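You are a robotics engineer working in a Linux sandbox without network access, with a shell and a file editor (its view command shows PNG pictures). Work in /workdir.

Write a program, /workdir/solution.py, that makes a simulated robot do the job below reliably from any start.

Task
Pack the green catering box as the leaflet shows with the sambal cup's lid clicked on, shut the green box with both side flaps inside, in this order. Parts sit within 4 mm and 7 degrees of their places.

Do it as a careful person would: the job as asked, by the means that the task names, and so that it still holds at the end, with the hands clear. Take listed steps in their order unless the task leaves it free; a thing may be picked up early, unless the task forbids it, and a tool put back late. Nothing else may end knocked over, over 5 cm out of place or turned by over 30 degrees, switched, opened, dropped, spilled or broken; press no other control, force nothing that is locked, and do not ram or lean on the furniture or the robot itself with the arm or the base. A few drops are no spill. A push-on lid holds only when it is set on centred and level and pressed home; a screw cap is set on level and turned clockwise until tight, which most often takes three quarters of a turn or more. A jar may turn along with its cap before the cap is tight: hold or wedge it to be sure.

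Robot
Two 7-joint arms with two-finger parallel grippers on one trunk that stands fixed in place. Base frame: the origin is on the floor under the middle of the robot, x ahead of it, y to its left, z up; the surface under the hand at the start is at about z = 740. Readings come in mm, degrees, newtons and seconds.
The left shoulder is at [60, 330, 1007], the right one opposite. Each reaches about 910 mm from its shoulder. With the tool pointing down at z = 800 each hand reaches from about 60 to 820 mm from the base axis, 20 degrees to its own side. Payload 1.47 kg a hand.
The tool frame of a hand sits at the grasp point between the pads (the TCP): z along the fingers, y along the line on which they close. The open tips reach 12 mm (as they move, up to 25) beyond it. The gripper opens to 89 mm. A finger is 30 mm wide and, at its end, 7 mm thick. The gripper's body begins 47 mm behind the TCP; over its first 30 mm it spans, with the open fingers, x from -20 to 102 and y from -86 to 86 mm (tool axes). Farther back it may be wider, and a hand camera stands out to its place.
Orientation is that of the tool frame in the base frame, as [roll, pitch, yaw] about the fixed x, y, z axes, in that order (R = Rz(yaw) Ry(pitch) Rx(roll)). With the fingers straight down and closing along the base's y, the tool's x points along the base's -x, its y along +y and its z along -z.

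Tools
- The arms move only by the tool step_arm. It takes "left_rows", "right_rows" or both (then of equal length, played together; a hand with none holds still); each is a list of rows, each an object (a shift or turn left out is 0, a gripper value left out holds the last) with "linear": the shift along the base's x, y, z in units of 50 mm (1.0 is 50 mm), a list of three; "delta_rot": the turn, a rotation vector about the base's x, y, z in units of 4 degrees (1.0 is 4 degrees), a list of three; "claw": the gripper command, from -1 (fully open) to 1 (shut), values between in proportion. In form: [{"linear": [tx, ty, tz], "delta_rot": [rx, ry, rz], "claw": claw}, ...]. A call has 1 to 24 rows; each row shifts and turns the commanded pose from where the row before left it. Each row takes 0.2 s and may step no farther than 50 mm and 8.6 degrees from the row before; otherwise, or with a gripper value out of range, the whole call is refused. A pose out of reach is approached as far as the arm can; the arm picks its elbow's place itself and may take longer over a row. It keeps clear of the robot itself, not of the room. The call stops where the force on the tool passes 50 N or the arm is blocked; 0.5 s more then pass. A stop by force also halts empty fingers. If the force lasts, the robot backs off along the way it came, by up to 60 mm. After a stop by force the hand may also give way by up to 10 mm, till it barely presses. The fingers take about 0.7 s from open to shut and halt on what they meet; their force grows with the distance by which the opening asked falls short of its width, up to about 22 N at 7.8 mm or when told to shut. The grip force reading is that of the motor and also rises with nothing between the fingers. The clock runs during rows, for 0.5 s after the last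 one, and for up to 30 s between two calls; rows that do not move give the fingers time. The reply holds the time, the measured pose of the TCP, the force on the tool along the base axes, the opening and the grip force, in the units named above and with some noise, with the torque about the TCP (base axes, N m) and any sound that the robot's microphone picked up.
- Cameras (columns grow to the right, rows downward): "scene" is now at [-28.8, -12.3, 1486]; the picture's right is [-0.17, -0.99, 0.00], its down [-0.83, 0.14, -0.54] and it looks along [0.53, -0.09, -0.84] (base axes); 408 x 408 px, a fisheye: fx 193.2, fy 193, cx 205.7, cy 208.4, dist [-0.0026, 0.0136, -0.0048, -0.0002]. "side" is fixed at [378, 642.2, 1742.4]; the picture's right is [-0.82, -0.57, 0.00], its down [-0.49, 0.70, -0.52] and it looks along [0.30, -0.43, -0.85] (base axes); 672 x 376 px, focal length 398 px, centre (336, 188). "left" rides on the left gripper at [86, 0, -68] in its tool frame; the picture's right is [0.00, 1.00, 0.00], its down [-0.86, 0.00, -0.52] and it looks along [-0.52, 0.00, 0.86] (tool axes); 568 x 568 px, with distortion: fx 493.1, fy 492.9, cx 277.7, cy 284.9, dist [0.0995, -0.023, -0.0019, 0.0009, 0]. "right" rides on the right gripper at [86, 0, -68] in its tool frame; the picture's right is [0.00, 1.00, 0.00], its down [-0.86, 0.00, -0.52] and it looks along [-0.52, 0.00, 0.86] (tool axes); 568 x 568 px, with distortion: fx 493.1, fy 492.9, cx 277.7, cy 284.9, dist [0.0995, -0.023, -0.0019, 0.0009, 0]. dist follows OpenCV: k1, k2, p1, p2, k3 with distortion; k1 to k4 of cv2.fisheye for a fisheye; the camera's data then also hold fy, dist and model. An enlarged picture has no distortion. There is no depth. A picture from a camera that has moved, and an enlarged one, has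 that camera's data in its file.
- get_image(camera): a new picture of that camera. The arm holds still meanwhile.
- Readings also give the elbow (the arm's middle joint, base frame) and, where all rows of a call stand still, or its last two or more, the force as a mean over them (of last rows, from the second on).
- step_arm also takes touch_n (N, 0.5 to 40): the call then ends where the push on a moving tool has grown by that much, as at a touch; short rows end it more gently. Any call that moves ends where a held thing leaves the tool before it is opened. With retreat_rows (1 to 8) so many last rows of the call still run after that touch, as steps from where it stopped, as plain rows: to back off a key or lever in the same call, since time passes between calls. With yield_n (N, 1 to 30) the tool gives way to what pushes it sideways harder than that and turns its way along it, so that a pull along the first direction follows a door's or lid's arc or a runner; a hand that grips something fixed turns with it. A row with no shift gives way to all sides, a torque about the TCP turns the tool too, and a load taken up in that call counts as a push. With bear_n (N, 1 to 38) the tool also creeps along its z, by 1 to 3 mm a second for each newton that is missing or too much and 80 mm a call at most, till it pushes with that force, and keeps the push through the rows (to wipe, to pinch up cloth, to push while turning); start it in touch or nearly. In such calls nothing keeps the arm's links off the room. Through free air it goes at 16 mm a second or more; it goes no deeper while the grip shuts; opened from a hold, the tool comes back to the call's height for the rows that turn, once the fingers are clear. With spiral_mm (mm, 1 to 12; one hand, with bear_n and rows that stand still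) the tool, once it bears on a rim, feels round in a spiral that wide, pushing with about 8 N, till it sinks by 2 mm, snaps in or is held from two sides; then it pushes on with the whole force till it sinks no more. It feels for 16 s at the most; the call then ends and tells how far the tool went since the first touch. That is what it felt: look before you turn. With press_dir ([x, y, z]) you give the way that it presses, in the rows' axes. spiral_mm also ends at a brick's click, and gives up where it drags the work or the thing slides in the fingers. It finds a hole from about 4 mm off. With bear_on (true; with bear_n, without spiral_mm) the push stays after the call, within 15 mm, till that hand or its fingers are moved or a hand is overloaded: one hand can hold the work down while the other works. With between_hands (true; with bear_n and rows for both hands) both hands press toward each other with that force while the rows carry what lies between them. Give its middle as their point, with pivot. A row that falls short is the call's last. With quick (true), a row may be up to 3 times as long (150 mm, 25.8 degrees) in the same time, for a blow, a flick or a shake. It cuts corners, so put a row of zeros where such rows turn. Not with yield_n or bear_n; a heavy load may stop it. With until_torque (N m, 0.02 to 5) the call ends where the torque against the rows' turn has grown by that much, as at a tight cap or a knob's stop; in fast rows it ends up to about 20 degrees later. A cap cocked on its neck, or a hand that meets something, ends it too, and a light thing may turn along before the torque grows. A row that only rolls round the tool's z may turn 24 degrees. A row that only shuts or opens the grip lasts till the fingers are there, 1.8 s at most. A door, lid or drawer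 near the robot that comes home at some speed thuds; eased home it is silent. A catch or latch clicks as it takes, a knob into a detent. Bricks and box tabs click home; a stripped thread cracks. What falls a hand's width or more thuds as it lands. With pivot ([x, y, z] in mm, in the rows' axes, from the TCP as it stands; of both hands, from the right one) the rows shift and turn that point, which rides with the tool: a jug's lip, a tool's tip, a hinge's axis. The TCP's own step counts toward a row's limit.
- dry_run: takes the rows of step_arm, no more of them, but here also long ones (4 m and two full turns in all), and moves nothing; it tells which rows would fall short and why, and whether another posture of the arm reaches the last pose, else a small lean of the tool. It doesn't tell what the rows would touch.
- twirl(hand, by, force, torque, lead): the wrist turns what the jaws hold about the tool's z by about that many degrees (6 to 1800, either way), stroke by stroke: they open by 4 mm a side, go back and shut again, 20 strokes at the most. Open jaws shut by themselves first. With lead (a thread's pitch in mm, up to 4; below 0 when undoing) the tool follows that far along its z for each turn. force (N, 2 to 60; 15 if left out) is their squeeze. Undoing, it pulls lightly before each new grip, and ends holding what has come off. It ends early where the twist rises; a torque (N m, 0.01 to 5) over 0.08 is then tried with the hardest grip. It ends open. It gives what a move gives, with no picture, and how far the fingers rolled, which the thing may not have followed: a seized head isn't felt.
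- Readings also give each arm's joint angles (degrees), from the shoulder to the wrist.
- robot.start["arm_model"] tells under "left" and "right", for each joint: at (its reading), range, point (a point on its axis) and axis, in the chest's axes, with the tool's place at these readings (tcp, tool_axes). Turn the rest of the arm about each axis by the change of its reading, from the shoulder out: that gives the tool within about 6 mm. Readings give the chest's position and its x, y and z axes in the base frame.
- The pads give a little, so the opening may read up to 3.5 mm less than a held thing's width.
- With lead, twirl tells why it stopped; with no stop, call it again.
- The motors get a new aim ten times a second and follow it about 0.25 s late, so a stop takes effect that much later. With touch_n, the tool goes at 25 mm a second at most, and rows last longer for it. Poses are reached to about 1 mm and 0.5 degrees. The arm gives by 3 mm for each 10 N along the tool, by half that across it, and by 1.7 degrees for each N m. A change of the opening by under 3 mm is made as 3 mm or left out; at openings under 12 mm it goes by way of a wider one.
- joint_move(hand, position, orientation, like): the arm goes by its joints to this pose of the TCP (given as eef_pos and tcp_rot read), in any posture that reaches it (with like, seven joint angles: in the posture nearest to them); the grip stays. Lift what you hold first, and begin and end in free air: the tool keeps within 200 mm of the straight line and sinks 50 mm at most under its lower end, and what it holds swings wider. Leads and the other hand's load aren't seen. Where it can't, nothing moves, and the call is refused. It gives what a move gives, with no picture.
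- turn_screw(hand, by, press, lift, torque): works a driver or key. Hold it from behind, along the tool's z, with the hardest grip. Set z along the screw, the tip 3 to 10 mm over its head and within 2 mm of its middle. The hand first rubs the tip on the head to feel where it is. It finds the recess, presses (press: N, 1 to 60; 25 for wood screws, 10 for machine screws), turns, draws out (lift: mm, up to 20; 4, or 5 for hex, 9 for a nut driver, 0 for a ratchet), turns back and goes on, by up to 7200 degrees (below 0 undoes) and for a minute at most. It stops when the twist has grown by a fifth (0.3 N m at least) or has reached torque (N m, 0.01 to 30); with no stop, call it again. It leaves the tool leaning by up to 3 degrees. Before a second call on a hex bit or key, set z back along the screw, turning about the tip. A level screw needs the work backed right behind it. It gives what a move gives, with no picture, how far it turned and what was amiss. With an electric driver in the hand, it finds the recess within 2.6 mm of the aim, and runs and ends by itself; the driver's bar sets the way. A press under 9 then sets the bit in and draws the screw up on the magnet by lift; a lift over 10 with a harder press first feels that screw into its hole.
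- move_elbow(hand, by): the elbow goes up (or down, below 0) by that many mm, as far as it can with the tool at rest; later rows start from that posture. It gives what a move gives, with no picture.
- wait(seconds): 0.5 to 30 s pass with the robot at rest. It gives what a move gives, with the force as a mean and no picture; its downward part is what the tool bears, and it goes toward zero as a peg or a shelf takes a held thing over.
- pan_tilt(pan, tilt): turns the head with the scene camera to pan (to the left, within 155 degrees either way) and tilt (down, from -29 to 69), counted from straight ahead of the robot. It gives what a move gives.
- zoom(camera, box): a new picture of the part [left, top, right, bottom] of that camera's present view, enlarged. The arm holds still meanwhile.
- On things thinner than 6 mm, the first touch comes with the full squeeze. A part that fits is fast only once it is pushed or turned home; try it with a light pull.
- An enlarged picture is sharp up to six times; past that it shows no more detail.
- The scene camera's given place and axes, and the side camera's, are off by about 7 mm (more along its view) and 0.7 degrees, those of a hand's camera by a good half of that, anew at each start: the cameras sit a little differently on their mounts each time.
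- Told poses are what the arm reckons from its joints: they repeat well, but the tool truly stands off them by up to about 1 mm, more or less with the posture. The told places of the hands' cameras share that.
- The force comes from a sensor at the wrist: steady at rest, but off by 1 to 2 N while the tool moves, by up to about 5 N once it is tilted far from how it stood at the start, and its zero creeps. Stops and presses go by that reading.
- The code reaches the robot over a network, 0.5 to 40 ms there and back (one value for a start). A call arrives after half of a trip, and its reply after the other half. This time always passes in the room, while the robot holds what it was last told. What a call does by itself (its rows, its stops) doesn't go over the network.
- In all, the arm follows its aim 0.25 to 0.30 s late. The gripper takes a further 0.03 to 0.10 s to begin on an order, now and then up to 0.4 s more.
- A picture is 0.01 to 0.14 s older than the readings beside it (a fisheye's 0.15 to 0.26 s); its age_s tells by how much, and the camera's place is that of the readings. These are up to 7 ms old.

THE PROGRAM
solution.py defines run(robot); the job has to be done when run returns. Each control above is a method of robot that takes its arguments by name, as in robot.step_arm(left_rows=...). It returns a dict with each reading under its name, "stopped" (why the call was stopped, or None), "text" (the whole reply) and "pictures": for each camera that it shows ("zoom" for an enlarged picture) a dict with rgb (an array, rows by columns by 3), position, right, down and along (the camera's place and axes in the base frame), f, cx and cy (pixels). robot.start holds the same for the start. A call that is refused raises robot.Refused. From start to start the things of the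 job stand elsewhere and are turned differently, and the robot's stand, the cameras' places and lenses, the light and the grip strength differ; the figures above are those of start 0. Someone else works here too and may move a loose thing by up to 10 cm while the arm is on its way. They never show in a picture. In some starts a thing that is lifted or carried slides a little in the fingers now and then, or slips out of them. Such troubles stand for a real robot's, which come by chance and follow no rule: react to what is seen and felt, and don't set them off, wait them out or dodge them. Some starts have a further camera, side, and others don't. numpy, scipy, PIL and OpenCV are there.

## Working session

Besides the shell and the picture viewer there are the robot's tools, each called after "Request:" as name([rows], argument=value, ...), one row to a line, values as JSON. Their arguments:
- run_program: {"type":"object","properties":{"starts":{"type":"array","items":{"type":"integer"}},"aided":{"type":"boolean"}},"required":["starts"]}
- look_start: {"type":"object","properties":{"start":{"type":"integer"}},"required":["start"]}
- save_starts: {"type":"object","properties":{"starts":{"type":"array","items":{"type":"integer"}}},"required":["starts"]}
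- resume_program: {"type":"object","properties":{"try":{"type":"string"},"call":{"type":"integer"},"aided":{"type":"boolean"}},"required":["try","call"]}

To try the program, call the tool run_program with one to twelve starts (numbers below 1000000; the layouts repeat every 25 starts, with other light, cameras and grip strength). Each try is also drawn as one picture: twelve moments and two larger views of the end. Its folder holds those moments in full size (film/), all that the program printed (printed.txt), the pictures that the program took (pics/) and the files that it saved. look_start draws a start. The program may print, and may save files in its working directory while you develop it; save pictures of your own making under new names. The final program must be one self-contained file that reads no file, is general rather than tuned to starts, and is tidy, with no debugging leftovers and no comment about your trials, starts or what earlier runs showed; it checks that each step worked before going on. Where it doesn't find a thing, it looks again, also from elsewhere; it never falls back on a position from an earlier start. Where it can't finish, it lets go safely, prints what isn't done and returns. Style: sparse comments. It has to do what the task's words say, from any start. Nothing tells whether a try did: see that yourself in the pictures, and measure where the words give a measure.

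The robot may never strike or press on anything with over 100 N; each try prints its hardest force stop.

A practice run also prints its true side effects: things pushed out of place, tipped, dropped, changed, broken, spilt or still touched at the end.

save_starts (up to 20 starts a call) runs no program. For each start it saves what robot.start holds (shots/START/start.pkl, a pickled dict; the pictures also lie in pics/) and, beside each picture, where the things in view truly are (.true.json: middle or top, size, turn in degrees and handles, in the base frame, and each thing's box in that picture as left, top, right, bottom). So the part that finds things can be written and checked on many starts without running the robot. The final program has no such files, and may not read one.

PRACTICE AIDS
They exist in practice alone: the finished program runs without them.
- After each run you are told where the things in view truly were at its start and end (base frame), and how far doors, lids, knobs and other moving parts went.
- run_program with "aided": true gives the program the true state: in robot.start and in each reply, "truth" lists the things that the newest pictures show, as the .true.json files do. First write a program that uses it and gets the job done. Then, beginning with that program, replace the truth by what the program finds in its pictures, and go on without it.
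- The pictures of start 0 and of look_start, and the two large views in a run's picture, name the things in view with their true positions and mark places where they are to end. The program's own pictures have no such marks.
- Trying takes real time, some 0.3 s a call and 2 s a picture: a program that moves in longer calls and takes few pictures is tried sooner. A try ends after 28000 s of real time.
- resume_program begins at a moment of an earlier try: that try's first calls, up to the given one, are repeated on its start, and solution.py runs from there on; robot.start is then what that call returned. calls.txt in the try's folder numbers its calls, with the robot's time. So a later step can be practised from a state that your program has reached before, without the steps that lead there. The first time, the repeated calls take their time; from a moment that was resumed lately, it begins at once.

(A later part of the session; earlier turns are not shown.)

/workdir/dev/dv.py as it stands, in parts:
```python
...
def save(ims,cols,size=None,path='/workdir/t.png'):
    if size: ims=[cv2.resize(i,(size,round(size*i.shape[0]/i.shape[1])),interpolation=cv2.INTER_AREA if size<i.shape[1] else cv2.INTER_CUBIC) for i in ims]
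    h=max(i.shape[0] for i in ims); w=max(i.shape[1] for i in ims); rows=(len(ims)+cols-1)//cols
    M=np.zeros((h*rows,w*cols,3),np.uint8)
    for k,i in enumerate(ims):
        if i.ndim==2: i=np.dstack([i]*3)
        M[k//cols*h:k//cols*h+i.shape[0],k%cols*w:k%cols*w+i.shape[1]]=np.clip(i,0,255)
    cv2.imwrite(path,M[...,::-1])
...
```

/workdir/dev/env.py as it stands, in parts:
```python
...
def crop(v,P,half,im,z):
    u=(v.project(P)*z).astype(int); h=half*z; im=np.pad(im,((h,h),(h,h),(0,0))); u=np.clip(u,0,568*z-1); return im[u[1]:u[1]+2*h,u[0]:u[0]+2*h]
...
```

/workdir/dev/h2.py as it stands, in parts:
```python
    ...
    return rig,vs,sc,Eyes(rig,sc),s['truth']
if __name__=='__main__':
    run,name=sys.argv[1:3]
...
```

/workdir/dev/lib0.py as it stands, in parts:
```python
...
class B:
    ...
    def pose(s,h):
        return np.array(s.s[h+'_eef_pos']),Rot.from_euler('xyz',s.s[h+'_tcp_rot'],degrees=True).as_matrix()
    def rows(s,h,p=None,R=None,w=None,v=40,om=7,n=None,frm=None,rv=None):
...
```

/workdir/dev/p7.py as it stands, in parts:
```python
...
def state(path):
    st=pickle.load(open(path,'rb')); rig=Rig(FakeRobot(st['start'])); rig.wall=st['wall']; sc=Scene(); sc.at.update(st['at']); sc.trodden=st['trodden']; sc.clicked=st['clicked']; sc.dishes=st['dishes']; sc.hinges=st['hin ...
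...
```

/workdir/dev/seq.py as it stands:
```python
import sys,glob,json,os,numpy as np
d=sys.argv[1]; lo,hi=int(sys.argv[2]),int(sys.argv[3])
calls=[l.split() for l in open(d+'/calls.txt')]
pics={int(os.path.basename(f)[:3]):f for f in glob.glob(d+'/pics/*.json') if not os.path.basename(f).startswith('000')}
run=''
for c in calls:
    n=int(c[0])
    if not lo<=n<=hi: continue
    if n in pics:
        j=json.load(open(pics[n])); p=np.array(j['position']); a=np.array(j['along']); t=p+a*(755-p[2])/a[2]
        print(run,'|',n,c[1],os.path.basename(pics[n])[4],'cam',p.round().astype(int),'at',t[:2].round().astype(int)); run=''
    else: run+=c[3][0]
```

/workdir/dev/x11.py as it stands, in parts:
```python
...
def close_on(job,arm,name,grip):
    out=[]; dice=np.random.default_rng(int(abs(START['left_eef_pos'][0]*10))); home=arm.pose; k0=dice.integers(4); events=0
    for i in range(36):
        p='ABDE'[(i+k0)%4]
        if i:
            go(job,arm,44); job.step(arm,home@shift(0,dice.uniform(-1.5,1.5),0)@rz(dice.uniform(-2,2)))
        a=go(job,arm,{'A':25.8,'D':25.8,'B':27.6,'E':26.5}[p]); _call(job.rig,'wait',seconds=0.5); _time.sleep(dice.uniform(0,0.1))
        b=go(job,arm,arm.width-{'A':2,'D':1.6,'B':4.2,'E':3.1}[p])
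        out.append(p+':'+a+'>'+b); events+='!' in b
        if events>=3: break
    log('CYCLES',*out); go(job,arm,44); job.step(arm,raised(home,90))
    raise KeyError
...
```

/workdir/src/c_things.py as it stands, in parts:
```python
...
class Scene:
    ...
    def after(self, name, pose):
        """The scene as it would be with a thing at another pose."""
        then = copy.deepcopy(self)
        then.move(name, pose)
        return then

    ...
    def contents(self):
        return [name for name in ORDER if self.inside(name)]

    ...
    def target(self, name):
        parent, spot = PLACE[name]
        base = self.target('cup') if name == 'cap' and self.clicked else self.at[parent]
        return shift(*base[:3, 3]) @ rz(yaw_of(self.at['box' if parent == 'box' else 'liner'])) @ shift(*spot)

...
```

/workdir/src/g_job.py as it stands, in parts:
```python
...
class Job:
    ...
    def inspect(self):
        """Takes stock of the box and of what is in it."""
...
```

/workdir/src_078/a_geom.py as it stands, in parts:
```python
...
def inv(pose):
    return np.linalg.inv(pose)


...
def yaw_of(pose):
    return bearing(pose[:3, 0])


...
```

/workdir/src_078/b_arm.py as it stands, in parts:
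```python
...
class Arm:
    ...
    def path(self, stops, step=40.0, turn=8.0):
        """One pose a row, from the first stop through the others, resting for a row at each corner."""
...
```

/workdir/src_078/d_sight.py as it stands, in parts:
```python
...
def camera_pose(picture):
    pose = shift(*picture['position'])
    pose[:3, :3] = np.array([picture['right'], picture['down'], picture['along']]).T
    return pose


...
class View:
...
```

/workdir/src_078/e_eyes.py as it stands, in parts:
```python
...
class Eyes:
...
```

```bash
cd /workdir; grep "ALL\|RESULT\|BEFORE\|AFTER\|slide\|nudge\|mounts\|SLIP" runs/079_start173/log.txt | cut -c1-220; sed -n 140,148p runs/078_start170/calls.txt; cat runs/078_start173/printed.txt; python3 dev/seq.py runs/078_start173 380 730 | cut -c1-90 | awk '{printf "%s;  ", $0; if (NR%2==0) print ""}'
```

```text
[18 23]   mounts [ 2.   3.1 -2.8 -0.  -2.  -3.9] [-1.5  2.4 -1.6 -1.7 -1.2  1.3] 
[18 23]   mounts [ 2.1  2.8 -2.7  0.8 -3.2 -3.9] [-2.3  2.2 -1.5 -4.6 -2.4 -0.8] err [ 0.9 -0.9 -0.5] -0.4
[18 23]   mounts [ 2.1  2.8 -2.7  0.6 -3.2 -3.9] [-2.3  2.2 -1.5 -4.8 -2.5 -0.9] err [ 1.  -0.8 -0.5] -0.4
[55 103]   mounts [ 2.   2.7 -2.7  0.5 -4.1 -4.1] [-2.1  2.  -1.6 -4.2 -3.5 -0.2] err [ 0.7 -0.3 -0.5] -0.1
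[69 129]   SLIP liner ['pack', 'bring'] from [459.2 359.6 740. ] at [401.  229.6 812.5] lies [405.0, 257.0, 753.0] -84.0 tilt 0 [740.0, 766.0] box [400.7  -0.7]
[100 182]   BEFORE line[0.  0.  0.5]0 tilt 0 box [401.0, 0.0, 769.0] -90.0 line[0.  0.  0.5]0 lid -9.4 hand l 0/-0
[103 184]   AFTER line[ 0.   0.  -0.5]0 tilt 0 box [401.0, 0.0, 769.0] -90.0 line[ 0.   0.  -0.5]0 lid -9.4 hand l 0/-0
[109 194]   ALL line[ 0.   0.  -0.5]0
[109 194]   RESULT line[ 0.   0.  -0.5]0 believed [0.2 0.3] l[49,-14,2,142,-22,35,51] r[-5,-18,-1,103,13,96,86]
[135 234]   BEFORE drum[ 1.1 -1.5 13.5]-1 tilt 1 box [401.0, 0.0, 769.0] -90.0 line[ 0.   0.  -0.5]0 lid -9.4 hand l 0/-19
[138 236]   AFTER drum[-1.9  0.5 -0.5]1 tilt 0 box [400.0, 0.0, 769.0] -90.0 line[-0.  -2.  -0.5]-1 lid -9.4 hand l 0/-19
[144 246] slide drumstick
[163 276]   ALL line[-0.  -2.  -0.5]-1 drum[-0.9  0.5 -0.5]1
[163 276]   RESULT drum[-0.9  0.5 -0.5]1 believed [2.4 1. ] l[48,-14,2,142,-22,36,50] r[-5,-18,-1,103,13,96,86]
[192 315]   BEFORE rice[-1.2 -0.7  8.5]-1 tilt 0 box [400.0, 0.0, 769.0] -90.0 line[-0.  -2.  -0.5]-1 lid -9.5 hand l 270/0
[195 317]   AFTER rice[-2.2 -0.7 -1.5]-1 tilt 0 box [400.0, 0.0, 769.0] -90.0 line[-0.  -2.  -0.5]-1 lid -9.5 hand l 270/0
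[201 326] slide rice
[221 357]   ALL line[-0.  -2.  -0.5]-1 drum[-0.9  0.5 -0.5]1 rice[-1.2 -0.7 -1.5]-1
[221 357]   RESULT rice[-1.2 -0.7 -1.5]-1 believed [1.6 0.5] l[49,-14,2,141,-22,36,51] r[-5,-18,-1,103,13,96,86]
[248 401]   BEFORE cup[-2.4 -2.5 -0.5] tilt 0 box [400.0, 0.0, 769.0] -90.0 line[-0.  -2.  -0.5]-1 lid -9.7 hand r 30/20
[251 403]   AFTER cup[-2.4 -2.5 -1.5] tilt 0 box [400.0, 0.0, 769.0] -90.0 line[-0.  -2.  -0.5]-1 lid -9.7 hand r 30/20
[257 416]   ALL line[-0.  -2.  -0.5]-1 drum[-0.9  0.5 -0.5]1 rice[-1.2 -0.7 -1.5]-1 cup[-2.4 -2.5 -1.5]
[257 416]   RESULT cup[-2.4 -2.5 -1.5] believed [2. 0.] l[-6,-18,0,103,13,96,85] r[49,-14,2,142,-22,35,51]
[299 473]   BEFORE cap[ 1.6 -1.5 -0.5] tilt 0 box [400.0, 0.0, 769.0] -90.0 line[-0.  -2.  -0.5]-1 lid -10.0 hand r 120/0
[302 475]   AFTER cap[ 1.6 -2.5 -0.5] tilt 0 box [400.0, 0.0, 769.0] -90.0 line[-0.  -2.  -0.5]-1 lid -10.1 hand r 120/0
[313 491]   ALL line[-0.  -2.  -0.5]-1 drum[-0.9  0.5 -0.5]1 rice[-1.2 -0.7 -1.5]-1 cup[ 1.6 -2.5 -1.5] cap[ 1.6 -2.5 -0.5]
[313 491]   RESULT cap[ 1.6 -2.5 -0.5] believed [1.6 0. ] l[-6,-18,0,103,13,96,85] r[48,-14,3,142,-22,35,51]
[342 530]   BEFORE tofu[ 1.6 -1.   9. ]2 tilt 0 box [400.0, 0.0, 769.0] -90.0 line[-0.  -2.  -0.5]-1 lid -10.1 hand r 90/0
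[345 532]   AFTER tofu[ 1.6 -1.  -1. ]1 tilt 0 box [400.0, 0.0, 769.0] -90.0 line[-0.  -2.  -0.5]-1 lid -10.1 hand r 90/0
[357 550] slide cap
[373 575] slide tofu
[395 613]   ALL line[-0.  -2.  -0.5]-1 drum[ 0.1  0.5 -0.5]1 rice[-1.2 -0.7 -1.5]-1 cup[-0.4 -1.5 -1.5] cap[-0.4 -1.5 -0.5] tofu[ 0.6  0.  -1. ]1
[395 613]   RESULT tofu[ 0.6  0.  -1. ]1 believed [2.3 1.2] l[-6,-18,0,103,13,96,86] r[49,-14,2,142,-22,36,51]
[424 648]   BEFORE temp[-0.8 -4.   8.5]-1 tilt 1 box [400.0, 0.0, 769.0] -90.0 line[-0.  -2.  -0.5]-1 lid -10.3 hand r 90/0
[427 650]   AFTER temp[ 0.2 -3.  -1.5]-0 tilt 0 box [400.0, 0.0, 769.0] -90.0 line[-0.  -2.  -0.5]-1 lid -10.3 hand r 90/0
[435 665]   ALL line[-0.  -2.  -0.5]-1 drum[ 0.1  0.5 -0.5]1 rice[-1.2 -0.7 -1.5]-1 cup[-0.4 -1.5 -1.5] cap[-0.4 -1.5 -0.5] tofu[ 0.6  0.  -1. ]1 temp[ 0.2 -3.  -1.5]-0
[435 665]   RESULT temp[ 0.2 -3.  -1.5]-0 believed [0.5 0.1] l[-6,-18,0,103,13,96,86] r[49,-14,2,142,-22,35,51]
[463 704]   BEFORE cucu[ 0.6 -0.2 14. ]0 tilt 0 box [400.0, 0.0, 769.0] -90.0 line[-0.  -2.  -0.5]-1 lid -10.3 hand r 180/-12
[466 706]   AFTER cucu[ 1.6  0.8 -1. ]-1 tilt 0 box [399.0, 0.0, 769.0] -90.0 line[-0.  -2.  -0.5]0 lid -10.4 hand r 180/-12
[472 716] slide rice
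[491 746] slide cucumber
[509 772]   ALL line[-0.  -2.  -0.5]0 drum[-0.9  0.5 -0.5]1 rice[-0.2  0.3 -1.5]1 cup[-0.4 -1.5 -1.5] cap[-0.4 -1.5 -0.5] tofu[ 0.6  1.  -1. ]1 temp[ 0.2 -2.  -1.5]-0 cucu[-0.4 -2.2 -1. ]0
[509 772]   RESULT cucu[-0.4 -2.2 -1. ]0 believed [0.6 0.8] l[48,-15,3,142,-22,35,51] r[-6,-18,0,103,13,96,86]
140 254.6 s get_image
141 255.8 s step_arm
142 260.3 s joint_move
143 260.3 s get_image
144 261.5 s step_arm
145 261.6 s get_image
146 264.2 s step_arm
147 265.9 s step_arm
148 267.1 s step_arm
Trying again: the cucumber slipped out of the fingers
Trying again: the rice is not in its place
Trying again: the rice slipped out of the fingers
The box is packed and shut.
 | 380 589.1 r cam [ 417   12 1044] at [377   0];  jgs | 384 598.2 r cam [ 602  -73 1056] at [601 -73];  
sj | 387 600.5 r cam [699 -88 898] at [566 -66];  s | 389 603.5 r cam [700 -87 874] at [589 -70];  
g | 391 604.7 r cam [700 -87 830] at [630 -76];  gsgswsssj | 401 621.7 r cam [ 450 -121 1135] at [ 587 -234];  
s | 403 623.7 r cam [ 586 -235 1174] at [ 586 -234];  sgssssss | 412 637.5 r cam [ 418  -59 1067] at [ 582 -203];  
s | 414 638.7 r cam [ 428  -92 1084] at [ 581 -203];  jgj | 418 647.9 r cam [ 469 -308  976] at [ 582 -201];  
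j | 420 652.2 r cam [ 581 -201 1025] at [ 580 -202];  s | 422 655.9 r cam [ 388  -95 1030] at [376   6];  
s | 424 664.7 r cam [ 416   12 1044] at [377  -1];  jgsg | 429 669.8 r cam [ 582 -203 1055] at [ 582 -204];  
ss | 432 673.3 r cam [ 620 -111  898] at [ 565 -234];  g | 434 674.3 r cam [ 612 -112  875] at [ 572 -218];  
w | 436 676.4 r cam [ 613 -112  831] at [ 588 -178];  ssjsgjgsj | 446 692.1 r cam [361 155 898] at [358  22];  
j | 448 694.9 r cam [361 155 865] at [358  54];  jsgsgjsj | 457 710.4 r cam [ 388  -93 1030] at [376   6];  
j | 459 712.7 r cam [ 416   12 1044] at [377   1];  j | 461 714.7 r cam [ 386  -92 1030] at [374   6];  
sg | 464 719.0 r cam [ 414   13 1044] at [374   1];  gjjgj | 470 735.5 l cam [334  59 921] at [433  55];  
s | 472 740.3 l cam [332  58 896] at [417  55];  ssss | 477 747.8 l cam [333  59 854] at [392  57];  
sssssss | 485 759.8 l cam [ 403  230 1137] at [408  53];  ss | 488 763.3 l cam [ 410   53 1176] at [410  53];  
sssssss | 496 773.5 l cam [ 501  218 1024] at [414  49];  s | 498 777.1 l cam [410 219 975] at [417  48];  
jssjssjss | 508 797.9 l cam [ 371  -56 1002] at [419  61];  s | 510 800.3 l cam [ 418   56 1031] at [418  55];  
sss | 514 805.0 l cam [ 387   94 1032] at [375  -7];  s | 516 809.0 l cam [ 414  -12 1046] at [375  -1];  
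sjsssssssssssssjssssssssssssssjjsssssssssssssjsgjgssssssssssjsgjgssssssssssssjssssssssssss;  s | 615 965.1 l cam [ 416  -14 1047] at [377  -3];  
sssssssssjsgj | 629 985.5 l cam [ 388   91 1032] at [377  -9];  j | 631 988.1 l cam [ 416  -15 1046] at [376  -3];  
jgjgjjsgjgjgjsssjgssssssssgsssssssssssssssjsjj | 678 1084.8 r cam [ 386  -97 1030] at [376;  g | 680 1088.1 r cam [ 414    9 1044] at [376  -2];  
g | 682 1090.9 r cam [ 397   -2 1147] at [397  -2];  g | 684 1095.4 r cam [ 436   36 1144] at [396  -3];  
j | 686 1101.2 r cam [ 397   -2 1147] at [396  -1];  gjgj | 691 1107.4 l cam [ 398   -3 1149] at [396  -4];  
j | 693 1115.4 l cam [ 398   -4 1149] at [399  -4];  j | 695 1120.8 l cam [ 398   -3 1149] at [398  -2];  
gsjss | 701 1131.6 l cam [ 547   40 1020] at [454 211];  sssssjsg | 710 1144.5 r cam [ 543  -49 1018] at [ 446 -217];  
```

```bash
cd /workdir; python3 - <<'E'
from PIL import Image, ImageDraw
import glob
d='runs/078_start173/pics/'
ns=[424,459,464,516,615,631,680,682]
W=Image.new('RGB',(4*400,2*400))
for i,n in enumerate(ns):
    im=Image.open(glob.glob(d+f'{n}_*.png')[0]).convert('RGB'); im=im.crop((60,60,510,510)).resize((400,400)); ImageDraw.Draw(im).text((4,4),str(n),fill='yellow'); W.paste(im,(i%4*400,i//4*400))
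W.save('/tmp/m.png')
E
ls runs/078_start173/pics | grep png | tail -32 | tr '\n' ' '; sed -n 1,140p src/e_eyes.py
```

```text
508_left.png 510_left.png 514_left.png 516_left.png 613_left.png 615_left.png 629_left.png 631_left.png 678_right.png 680_right.png 682_right.png 684_right.png 686_right.png 691_left.png 693_left.png 695_left.png 701_left.png 710_right.png 732_right.png 734_right.png 736_right.png 740_left.png 742_left.png 744_left.png 747_left.png 750_right.png 763_right.png 765_right.png 767_right.png 770_left.png 772_left.png 774_left.png 

# ---------------------------------------------------------------- finding the things

CELL = 3.0
GRID = np.stack(np.meshgrid(np.arange(255, 920, CELL), np.arange(-590, 600, CELL), indexing='ij'), -1)


def form(name, pose, hinges):
    return [apply(pose, part) for part in (box_form(*hinges) if name == 'box' else SAMBAL if name == 'cup' else FORMS[name])]


def plan_view(views, height, cover):
    """What each view shows of a level plane: the cells that it sees, and their colours."""
    points = np.c_[GRID.reshape(-1, 2), np.full(GRID.size // 2, height)]
    layers = []
    for view in views:
        pixels = view.project(points)
        cells = np.nonzero(view.framed(pixels))[0]
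        cells = cells[~hidden(view.fingers() + cover, points[cells], view.camera[:3, 3])]
        if len(cells):
            layers.append((cells, view.colour(np.resize(pixels[cells], (len(cells) // 500 + 1, 500, 2))).reshape(-1, 3)[:len(cells)]))
    return layers


def candidates(name, half, layers, allowed, contents=()):
    """Where a thing's colours fill its footprint but not the ground round it: (score, x, y, yaw)."""
    like, seen, light = np.zeros((3, *GRID.shape[:2]), np.float32)
    for cells, colours in layers:
        like.flat[cells] += np.max([likeness(tone, colours) for tone in (name, *contents)], 0)
        light.flat[cells] = np.minimum(colours[:, 1], np.where(seen.flat[cells], light.flat[cells], np.inf))
        seen.flat[cells] += 1
    like, seen = like / np.maximum(seen, 1), np.minimum(seen, 1)
    if name in PALE:  # the steel dishes have this hue too, but are not light from every side
        around = cv2.GaussianBlur(light, (0, 0), 30 / CELL) / (cv2.GaussianBlur(seen, (0, 0), 30 / CELL) + 1e-6)
        like *= np.clip((light / (around + 1e-6) - 1) / 0.12, 0, 1)
    span = CELL * np.arange(-(norm(half) + 25) // CELL, (norm(half) + 25) // CELL + 2)
    patch = np.stack(np.meshgrid(span, span, indexing='ij'), -1)

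    def mean(mask):
        mask = (mask / mask.sum()).astype(np.float32)
        return cv2.filter2D(like, -1, mask, borderType=0) / np.maximum(cv2.filter2D(seen, -1, mask, borderType=0), 0.5)

    yaws = [0] if name in ROUND else np.arange(0, 180, 10)
    scores = []
    for yaw in yaws:
        beyond = norm(patch) - half[0] if name in ROUND else (np.abs(patch @ rz(yaw)[:2, :2]) - half).max(-1)
        scores.append(mean(beyond < -3) - mean((beyond > 5) & (beyond < 20)))
    best, turn = np.max(scores, 0) * allowed, np.argmax(scores, 0)
    found = []
    while len(found) < 4 and best.max() > 0.1:
        cell = np.unravel_index(best.argmax(), best.shape)
        found.append((best[cell], *GRID[cell], yaws[turn[cell]]))
        best[norm(GRID - GRID[cell]) < max(25, 0.6 * half.min())] = 0
    return found


# How far a fit may stray from its guess, along and about three axes.
UPRIGHT = (30, 30, 0.01, 0.01, 0.01, 20)
ANY_LEVEL = (30, 30, 2, 0.01, 0.01, 20)
NEARBY = (3, 3, 0.01, 0.01, 0.01, 1)
SLIGHT = (2, 2, 2, 0.01, 0.01, 0.5)
ANY_WAY = (10, 10, 10, 18, 18, 12)
BETWEEN_PADS = (6, 0.5, 3, 0.3, 5, 0.5)
ALONG_PADS = (3, 0.5, 0.01, 0.01, 0.01, 0.01)

Fit = collections.namedtuple('Fit', 'agreement shown pose hinges')
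NO_FIT = Fit(0.0, 0.0, None, None)


class Eyes:
    def __init__(self, rig, scene):
        self.rig, self.scene, self.patterns = rig, scene, {}

    def snap(self, arm):
        return View(arm, self.rig.call('get_image', camera=arm.name)['pictures'][arm.name])

    def cover(self, name, view):
        load = carried(view.tool @ view.load.pose, view.load.shape) if view.load and view.load.name != name else []
        return view.fingers() + view.near + load + self.scene.blocks(name)

    def balance(self, views):
        for arm in self.rig.arms:
            pixels = np.concatenate([v.raw[:350:4, ::4].reshape(-1, 3) for v in views if v.arm is arm]) + 1
            arm.grey = (np.median(pixels / pixels[:, 1:2], 0) * np.median(pixels[:, 1])).astype(np.float32)

    def calibrate(self, views, sightings):
        """Finds how the cameras sit on the hands, from the fingers and from things seen from several sides."""
        def camera(view, values):
            return nudged(view.tool @ view.arm.told_mount, values[3 - 3 * view.arm.side:])

        def pads(view):
            return lambda values: (camera(view, values), [apply(view.tool, part) for part in pad_form(view.width)])

        def placed(name, values):
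            x, y, yaw = values[13 + 3 * list(sightings).index(name):][:3]
            return self.scene.at[name] @ shift(x, y) @ rz(yaw)

        def thing(view, name):
            return lambda values: (camera(view, values), form(name, placed(name, values), self.scene.hinges + (values[12], 0, 0)))

        terms = [(view, 'fingers', carried(view.tool, finger_blocks(view.width)[1::5]), pads(view)) for view in views]
        terms += [(view, name, self.cover(name, view), thing(view, name)) for name in sightings
                  for view in sightings[name] if view.framed(view.project(self.scene.at[name][:3, 3]), -60)]
        start = np.zeros(13 + 3 * len(sightings))
        for arm in self.rig.arms:
            offset = inv(arm.told_mount) @ arm.mount
            start[3 - 3 * arm.side:][:6] = *offset[:3, 3], *turn_between(np.eye(4), offset)
        if sightings:
            values = adjust(terms, start, [4, 4, 6, 0.7, 0.7, 0.7] * 2 + [3] + [4, 4, 2] * len(sightings), (10, 5, 3, 3))[0]
        else:
            values = adjust(terms, start, [3, 3, 5, 0.3, 0.3, 0.3] * 2 + [1], (45, 30, 15, 6, 3, 3))[0]
        for arm in self.rig.arms:
            arm.mount = nudged(arm.told_mount, values[3 - 3 * arm.side:])
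        self.scene.at.update({name: placed(name, values) for name in sightings})

    def terms(self, name, view, guess, hinges, motion):
        """The outlines that a view should show of a thing, when motion(values) has moved it from guess."""
        def model(parts):
            return lambda values: (view.camera, [apply(motion(values) @ guess, part) for part in parts])

        def box(values):
            return view.camera, form('box', motion(values) @ guess, hinges + values[6:])

        cover = self.cover(name, view)
        if not view.framed(view.project(guess[:3, 3]), -250):
            return []
        if name == 'liner':
            boxed = 'box' in self.scene.at and apart(guess, self.scene.at['box']) < 30
            walls = wall_form(apply(inv(guess), view.camera[:3, 3]))
            return [(view, name, cover, model([FORMS[name][0][1::2]] if boxed else FORMS[name])),
                    (view, 'walls', cover + carried(guess, solid(name)[1:]), model(walls))]
        if name == 'cup':
            facing = unit(apply(inv(guess), view.camera[:3, 3]) - (0, 0, 15))[2]
            parts = [(name, SAMBAL, facing > 0.3), ('plastic', [BASE], facing < -0.3),
                     ('plastic', FORMS[name], facing < 0.3 or tilt_of(guess) > 40)]
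            return [(view, tone, cover, model(part)) for tone, part, shown in parts if shown]
        return [(view, name, cover, box if name == 'box' else model(FORMS[name]))]

    def fit(self, name, views, guess, spread=UPRIGHT, reaches=(12, 5, 3, 3), axes=np.eye(4), riders=(), hinges=None):
```

View /tmp/m.png

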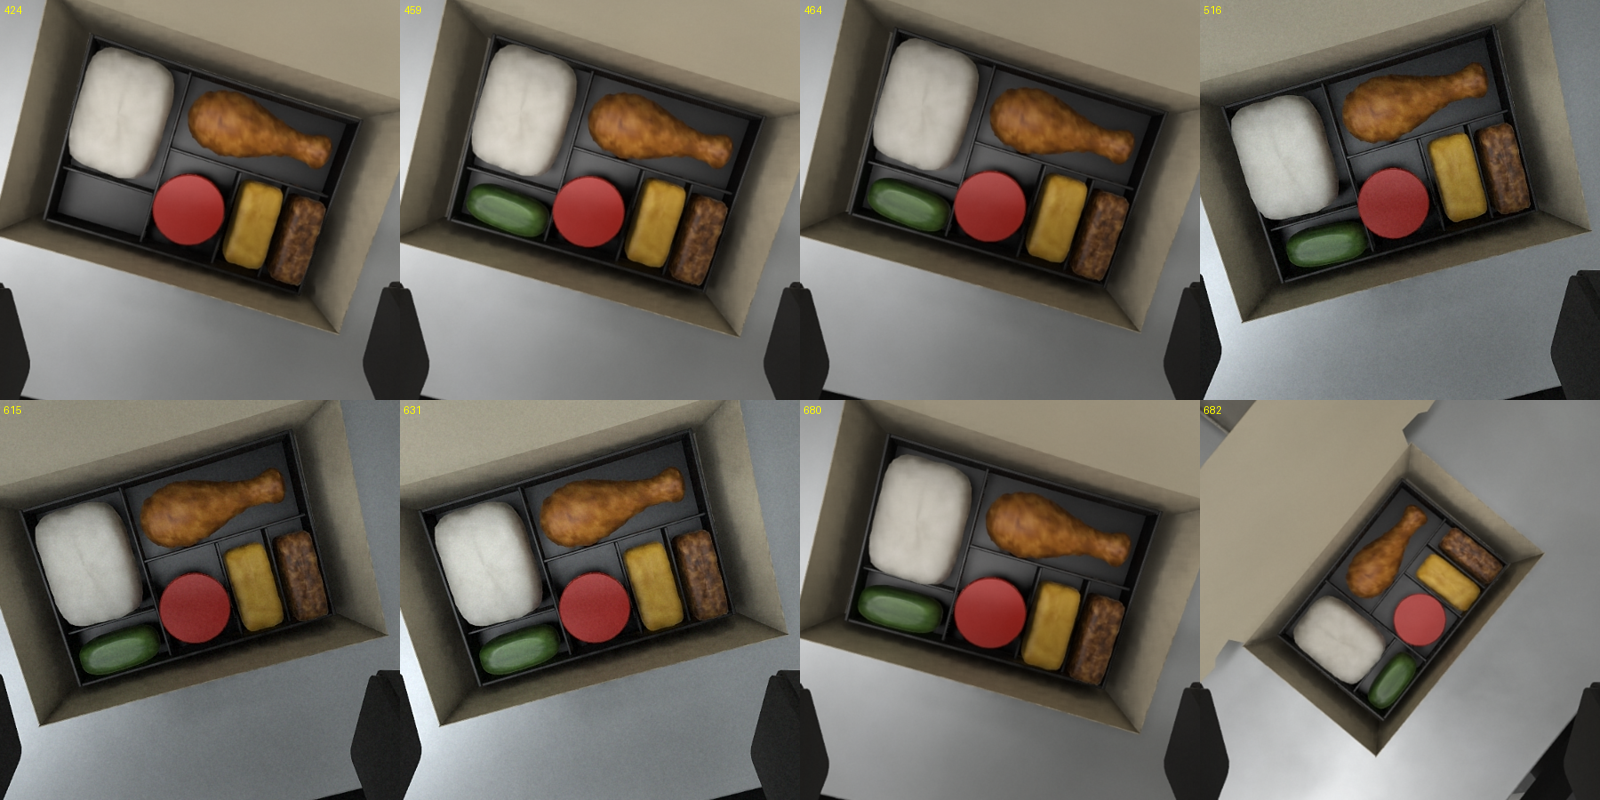

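```bash
cd /workdir; sed -n '/^class View/,/^def /p' src/d_sight.py | head -80; sed -n 140,185p src/e_eyes.py; cat runs/078_start173/pics/459_right.json; ls runs/079_start173/*.pkl; sed -n '/^def adjust/,$p' src/d_sight.py
```

```text
class View:
    def __init__(self, arm, picture):
        self.arm, self.tool, self.width, self.load, self.picture = arm, arm.pose, arm.width, arm.load, picture
        self.near = carried(arm.other.pose, hand_blocks(arm.other.width) + arm.other.burden)
        self.raw = cv2.GaussianBlur(np.asarray(picture['rgb'], np.float32), (0, 0), 0.8)

    @property
    def camera(self):
        return self.tool @ self.arm.mount

    def project(self, points, camera=None):
        local = apply(inv(self.camera if camera is None else camera), points)
        x, y = np.moveaxis(np.clip(local[..., :2] / np.maximum(local[..., 2:], 1), -1.2, 1.2), -1, 0)
        p = self.picture
        k1, k2, p1, p2, k3 = p.get('dist', np.zeros(5))
        r = x * x + y * y
        gain = 1 + r * (k1 + r * (k2 + r * k3))
        return np.stack([p['cx'] + p['f'] * (x * gain + 2 * p1 * x * y + p2 * (r + 2 * x * x)),
                         p['cy'] + p.get('fy', p['f']) * (y * gain + 2 * p2 * x * y + p1 * (r + 2 * y * y))], -1)

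    def framed(self, pixels, border=4):
        return ((pixels > border) & (pixels < np.array(self.raw.shape[1::-1]) - 1 - border)).all(-1)

    def colour(self, pixels):
        flat = pixels.reshape(len(pixels), -1, 2).astype(np.float32)
        found = cv2.remap(self.raw, flat, None, cv2.INTER_LINEAR, borderMode=cv2.BORDER_REPLICATE)
        return found.reshape(*pixels.shape[:-1], 3) / self.arm.grey

    def fingers(self):
        return [(middle, half + 1.5) for middle, half in carried(self.tool, finger_blocks(self.width))]

    def outline(self, parts, spacing, camera=None, common=False):
        """Spots round convex parts, or round what they have in common: each between two points, with its normal."""
        local = apply(inv(self.camera if camera is None else camera), np.vstack(parts))
        flat = self.picture['f'] * local[:, :2] / np.maximum(local[:, 2:], 15)
        spots, fences = [], []
        for first, part in zip(np.cumsum([0] + [len(p) for p in parts]), parts):
            a = first + cv2.convexHull(flat[first:first + len(part)].astype(np.float32), returnPoints=False).ravel()
            b = np.roll(a, -1)
            length = norm(flat[b] - flat[a]) + 1e-9
            normal = unit(flat[b] - flat[a])[:, ::-1] * (1, -1)
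            along = np.arange(spacing / 2, length.sum(), spacing)
            edge = np.searchsorted(np.cumsum(length), along)
            share = 1 - (np.cumsum(length)[edge] - along) / length[edge]
            edge_on = cv2.contourArea(flat[a].astype(np.float32)) < length.sum()
            spots.append(np.c_[a[edge], b[edge], share, normal[edge]][:0 if edge_on else None])
            fences.append((normal, (normal * flat[a]).sum(1)))
        spots = np.vstack(spots)
        a, b, share, normal = spots[:, 0].astype(int), spots[:, 1].astype(int), spots[:, 2:3], spots[:, 3:]
        probe = flat[a] + share * (flat[b] - flat[a]) + (-0.5 if common else 1.5) * normal
        outside = np.array([(probe @ n.T > offset).any(1) for n, offset in fences])
        free = ~outside.any(0) if common else outside.all(0)
        depth = np.maximum(local[:, 2:], 15)
        share = share * depth[a] / (share * depth[a] + (1 - share) * depth[b])
        return a[free], b[free], share[free], normal[free]

    def edges(self, tone, pixels, normals, reach):
        """At each pixel along the normals: how sure it is that the thing ends there, and where exactly."""
        steps = np.arange(-reach - 5, reach + 5.5)
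        line = pixels[:, None] + steps[:, None] * normals[:, None]
        aside = 1.2 * normals[:, None, ::-1] * (1, -1)
        rgb = sum(self.colour(line + k * aside) for k in (-1, 0, 1)) / 3
        if tone == 'walls':  # darker than the level faces above and below them
            light = np.log(rgb.mean(-1) + 0.05)
            slope, faint = np.maximum(light[:, 2:] - light[:, :-2], 0), 0.08
            fitting = likeness('liner', rgb[:, 2:-8]) * likeness('liner', rgb[:, 7:-3] / 2)
        else:
            slope, like = contrast(rgb[:, 2:], rgb[:, :-2]), likeness(tone, rgb)
            faint, fitting = 0.012 + 0.03 * rgb[:, 5:-5, 1], like[:, 2:-8] * (1 - 0.75 * like[:, 8:-2] * (tone not in PALE))
        here, before, after = slope[:, 4:-4], slope[:, 3:-5], slope[:, 5:-3]
        sharp = np.maximum(here - (slope[:, :-8] + slope[:, 8:]) / 2, here / 5) * ((here >= before) & (here > after))
        sure = sharp / (sharp + faint) * (0.12 + fitting)
        return sure, steps[5:-5] + np.clip((after - before) / (4 * here - 2 * before - 2 * after + 1e-9), -1, 1)


def best_guess(slope, profiles, pull, reach):
    def fit(self, name, views, guess, spread=UPRIGHT, reaches=(12, 5, 3, 3), axes=np.eye(4), riders=(), hinges=None):
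        """The pose near guess that suits the views best. Riders move along with the thing and count with it."""
        frame, hinges = shift(*(middle(name, guess) - axes[:3, 3])) @ axes, self.scene.hinges if hinges is None else hinges

        def motion(values):
            return nudged(frame, values) @ inv(frame)

        group = {name: guess, **{rider: self.scene.at[rider] for rider in riders}}
        terms = [term for view in views for thing, pose in group.items()
                 for term in self.terms(thing, view, pose, hinges, motion)]
        if name == 'box':
            spread, reaches = [*spread, 6, 5, 5], (24, *reaches)
        values, agreement, shown = adjust(terms, np.zeros(len(spread)), spread, reaches)
        return Fit(agreement, shown, motion(values) @ guess, hinges + values[6:] if name == 'box' else None)

    def fit_box(self, views, guess):
        """As fit, but the lid and the flaps may have turned a long way."""
        folds = self.scene.hinges * (1, *[max(self.scene.hinges[1:]) > 20] * 2)
        best = self.fit('box', views, guess, hinges=folds)
        for hinge, angles in enumerate([range(0, 137, 8), (0, 26, SPRUNG), (0, 26, SPRUNG)]):
            if hinge == 0 or folds[1:].any() and best.hinges[0] > ALMOST_IN:
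                starts = [np.where(np.arange(3) == hinge, angle, best.hinges if hinge else folds) for angle in angles]
                best = max(best, *(self.fit('box', views, guess, hinges=start) for start in starts), key=lambda fit: fit.agreement)
        return best

    def search(self, name, views, rests=(np.eye(4),), floor=TABLE, allowed=True):
        """Where the views show a thing, lying in one of these ways; the plainest first."""
        fits, big = [NO_FIT], name in ('box', 'liner')
        for rest in rests:
            size = np.abs(rest[:3, :3]).round() @ SIZE[name]
            tone = 'plastic' if name == 'cup' and tilt_of(rest) > 40 else name
            layers = plan_view(views, floor + (55 if name == 'box' else min(20, size[2])), self.scene.blocks(name, *ORDER))
            for score, x, y, yaw in candidates(tone, size[:2] / 2, layers, allowed, self.scene.contents() * (name == 'box')):
                for turn in (0, 180) if big or name == 'drumstick' or tone != name else (-12, 12) if name == 'rice' else (0,):
                    guess = shift(x, y, floor) @ rz(yaw + turn) @ shift(*-middle(name, rest)[:2]) @ rest
                    guess = guess if big else laid(name, guess, floor + 4 * (name in FOODS))
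                    fit = self.fit(name, views, guess, ANY_LEVEL if name in self.scene.at and not big else UPRIGHT,
                                   (40, 25, 12, 5, 3) if name == 'box' else (16, 8, 4, 3))
                    plain = min(1, score / (0.45 if big or name in self.scene.fallen else 0.7)) * min(1, fit.shown / 0.6)
                    fits.append(fit._replace(agreement=fit.agreement * plain))
        return sorted(fits, key=lambda fit: -fit.agreement)

    def judge(self, name, views, pose):
        """How well a pose suits the views, each of which may be off by a little."""
        fits = [self.fit(name, [view], pose, SLIGHT, (5, 3, 3)) for view in views]
        return sum(fit.agreement * fit.shown for fit in fits) / max(sum(fit.shown for fit in fits), 1.2)
{"position": [416.1, 12.4, 1044.4], "right": [0.2755, -0.9613, 0.0014], "down": [-0.952, -0.2727, 0.1396], "along": [-0.1338, -0.0397, -0.9902], "f": 493.1, "cx": 277.7, "cy": 284.9, "fy": 492.9, "dist": [0.0995, -0.023, -0.0019, 0.0009, 0], "model": "radial", "age_s": 0.04}runs/079_start173/shots.pkl
runs/079_start173/state_109.pkl
runs/079_start173/state_163.pkl
runs/079_start173/state_221.pkl
runs/079_start173/state_257.pkl
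runs/079_start173/state_313.pkl
runs/079_start173/state_395.pkl
runs/079_start173/state_435.pkl
runs/079_start173/state_509.pkl
def adjust(terms, start, spread, reaches):
    """Finds the values for which outlines lie on the pictures' edges.

    Each term is (view, tone, covering blocks, model), where model(values) gives the camera's pose and the parts.
    Returns the values, how well the outlines agree with the edges (0 to 1), and the most that a view shows of one."""
    values, pull = np.array(start, float), np.diag(1 / np.square(spread))
    for reach in reaches:
        found, shown = [], 0.0
        for view, tone, cover, model in terms:
            camera, parts = model(values)
            if not parts:
                continue
            a, b, share, normals = view.outline(parts, 5, camera, common=tone == 'cup')

            def spots(form):
                points = np.vstack(form)
                return points[a] + share * (points[b] - points[a])

            pixels = view.project(spots(parts), camera)
            seen = view.framed(pixels) & ~hidden(cover, spots(parts), camera[:3, 3])
            if seen.any():
                shown = max(shown, seen.mean())
                a, b, share, normals, pixels = a[seen], b[seen], share[seen], normals[seen], pixels[seen]
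                varied = [model(values + 0.02 * step) for step in np.eye(len(values))]
                slope = np.array([((view.project(spots(p), c) - pixels) * normals).sum(1) / 0.02 for c, p in varied])
                found.append((slope.T, *view.edges(tone, pixels, normals, reach)))
        if not found:
            return values, 0.0, 0.0
        slope, profiles, places = (np.vstack(part) for part in zip(*found))
        step = best_guess(slope, profiles, pull, reach) if reach > 5 else np.zeros(len(values))
        width = max(3, 0.4 * reach)
        best = (profiles * np.exp(-0.7 * ((places - (slope @ step)[:, None]) / width) ** 2)).argmax(1)
        miss, sure = places[np.arange(len(best)), best], profiles[np.arange(len(best)), best]
        for scale in np.geomspace(width, width / 3, 5):
            weight = 2.7 * sure / (1 + ((miss - slope @ step) / scale) ** 2) ** 2 / width ** 2
            step = np.linalg.solve((slope.T * weight) @ slope + pull, slope.T @ (weight * miss) - pull @ (values - start))
        values += step
    agreement = np.minimum(sure / 0.5, 1) * np.exp(-((miss - slope @ step) / 2.5) ** 2)
    return values, agreement.sum() / max(len(miss), 25), shown


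def nudged(pose, values):
    """A pose shifted along and turned about its own axes."""
    return pose @ shift(*values[:3]) @ spin(values[3:6])
```

```bash
cd /workdir; cat src/*.py > /tmp/sol.py; cat > dev/insp.py <<'E'
import sys,pickle,json,glob,types,numpy as np
from PIL import Image
sys.path.insert(0,'/tmp')
from sol import *
np.set_printoptions(precision=1,suppress=True,linewidth=200)
def setup(state):
    S=pickle.load(open(state,'rb')); robot=types.SimpleNamespace(start=S['start'],Refused=KeyError)
    job=Job(robot); sc=job.scene; sc.at=dict(S['at']); sc.hinges=S['hinges']; sc.clicked=S['clicked']; sc.dishes=S['dishes']
    for a,(m,t,g) in zip(job.arms,S['mounts']): a.mount,a.told_mount,a.grey=m,t,g
    return job
def put(job,arm,T):
    job.rig.state[arm.name+'_eef_pos']=T[:3,3]; job.rig.state[arm.name+'_tcp_rot']=Rotation.from_matrix(T[:3,:3]).as_euler('xyz',degrees=True)
def load(job,d,n):
    f=glob.glob(f'{d}/pics/{n:03d}_*.json')[0]; p=json.load(open(f)); p['rgb']=np.array(Image.open(f[:-4]+'png').convert('RGB'))
    arm=job.arms['right' in f.split('_')[-1]]; put(job,arm,camera_pose(p)@inv(arm.told_mount)); put(job,arm.other,arm.other.rest); return View(arm,p)
def show(job):
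    sc=job.scene; B=sc.at['box']
    ideal=sc.after('liner',sc.target('liner')); 
    print('   box',B[:2,3],f'{yaw_of(B):.1f}',*[f"{n[:4]}{(inv(ideal.target(n) if n!='cap' else ideal.target('cup'))@sc.at[n])[:2,3]}" for n in sc.contents()],f"liner yaw {yaw_of(inv(B)@sc.at['liner']):.1f}",'lost',job.lost)
if __name__=='__main__':
    job=setup('runs/079_start173/state_509.pkl'); show(job)
    _fit=Eyes.fit
    def fit(self,name,*a,**k):
        f=_fit(self,name,*a,**k); print(f'{name[:4]} {f.agreement:.2f}',end='; '); return f
    Eyes.fit=fit
    for pair in ((457,459),(461,464),(514,516),(613,615),(629,631),(678,680)):
        print(pair,end=' '); job.look_into_box=lambda:[load(job,'runs/078_start173',n) for n in pair]; job.lost=[]; job.inspect(); print(); show(job)
E
python3 dev/insp.py
```

```text
   box [397.8  -0.3] -89.8 line[-0.2 -1.8] drum[-0.5  0.5] rice[-0.  0.] cup[-0.7 -1.8] cap[-0.7 -1.8] tofu[1.2 0. ] temp[-0.2 -2.6] cucu[-0.5 -2.1] liner yaw -0.2 lost []
(457, 459) box 0.52; box 0.76; box 0.92; line 0.46; drum 0.89; rice 0.52; cap 0.84; tofu 0.76; temp 0.86; cucu 0.79; 
   box [395.    0.9] -90.4 line[ 1.  -5.7] drum[ 0.6 -0.1] rice[-0.   4.1] cup[-1.3 -0.9] cap[-1.3 -0.9] tofu[1.6 2.4] temp[0.3 0.2] cucu[ 3.8 -1.6] liner yaw 0.4 lost []
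(461, 464) box 0.54; box 0.73; box 0.91; line 0.44; drum 0.87; rice 0.51; cap 0.82; tofu 0.74; temp 0.85; cucu 0.74; 
   box [394.5   0.8] -90.1 line[ 0.9 -6.8] drum[ 0.7 -0.3] rice[-0.  4.] cup[-1.4 -0.9] cap[-1.4 -0.9] tofu[1.6 2.4] temp[0.2 0.1] cucu[ 3.6 -2.5] liner yaw 0.7 lost []
(514, 516) box 0.91; box 0.89; box 0.95; line 0.55; drum 0.93; rice 0.80; cap 0.93; tofu 0.93; temp 0.77; cucu 0.83; 
   box [397.   -3.6] -90.8 line[-0.4 -6.8] drum[-0.9 -0.4] rice[-3.4  0.5] cup[-1.4 -2. ] cap[-1.4 -2. ] tofu[1.5 2. ] temp[-0.2  0.1] cucu[ 2.8 -4. ] liner yaw 1.0 lost []
(613, 615) box 0.90; box 0.88; box 0.95; line 0.51; drum 0.94; rice 0.78; cap 0.92; tofu 0.93; temp 0.82; cucu 0.80; 
   box [396.9  -3.6] -90.8 line[-0.3 -6.7] drum[-0.9 -1.2] rice[-0.1 -2.1] cup[ 0.9 -3.3] cap[ 0.9 -3.3] tofu[-0.1 -1.3] temp[-0.1 -2. ] cucu[-0.8 -4.4] liner yaw 1.0 lost []
(629, 631) box 0.91; box 0.88; box 0.96; line 0.53; drum 0.93; rice 0.79; cap 0.92; tofu 0.93; temp 0.83; cucu 0.79; 
   box [396.8  -3.5] -90.7 line[-0.3 -6.7] drum[-0.8 -1.2] rice[-0.1 -2.1] cup[ 0.9 -3.3] cap[ 0.9 -3.3] tofu[-0.2 -1.3] temp[-0.2 -1.9] cucu[-0.6 -4.3] liner yaw 1.1 lost []
(678, 680) box 0.52; box 0.74; box 0.92; line 0.44; drum 0.88; rice 0.51; cap 0.83; tofu 0.68; temp 0.85; cucu 0.77; 
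   box [395.4  -2.3] -90.4 line[-0.4 -7.4] drum[-0.4 -2.1] rice[-0.4 -4. ] cup[ 0.4 -3.7] cap[ 0.4 -3.7] tofu[-0.  -2.5] temp[-0.7 -2.4] cucu[-1.  -4.9] liner yaw 0.7 lost []
```

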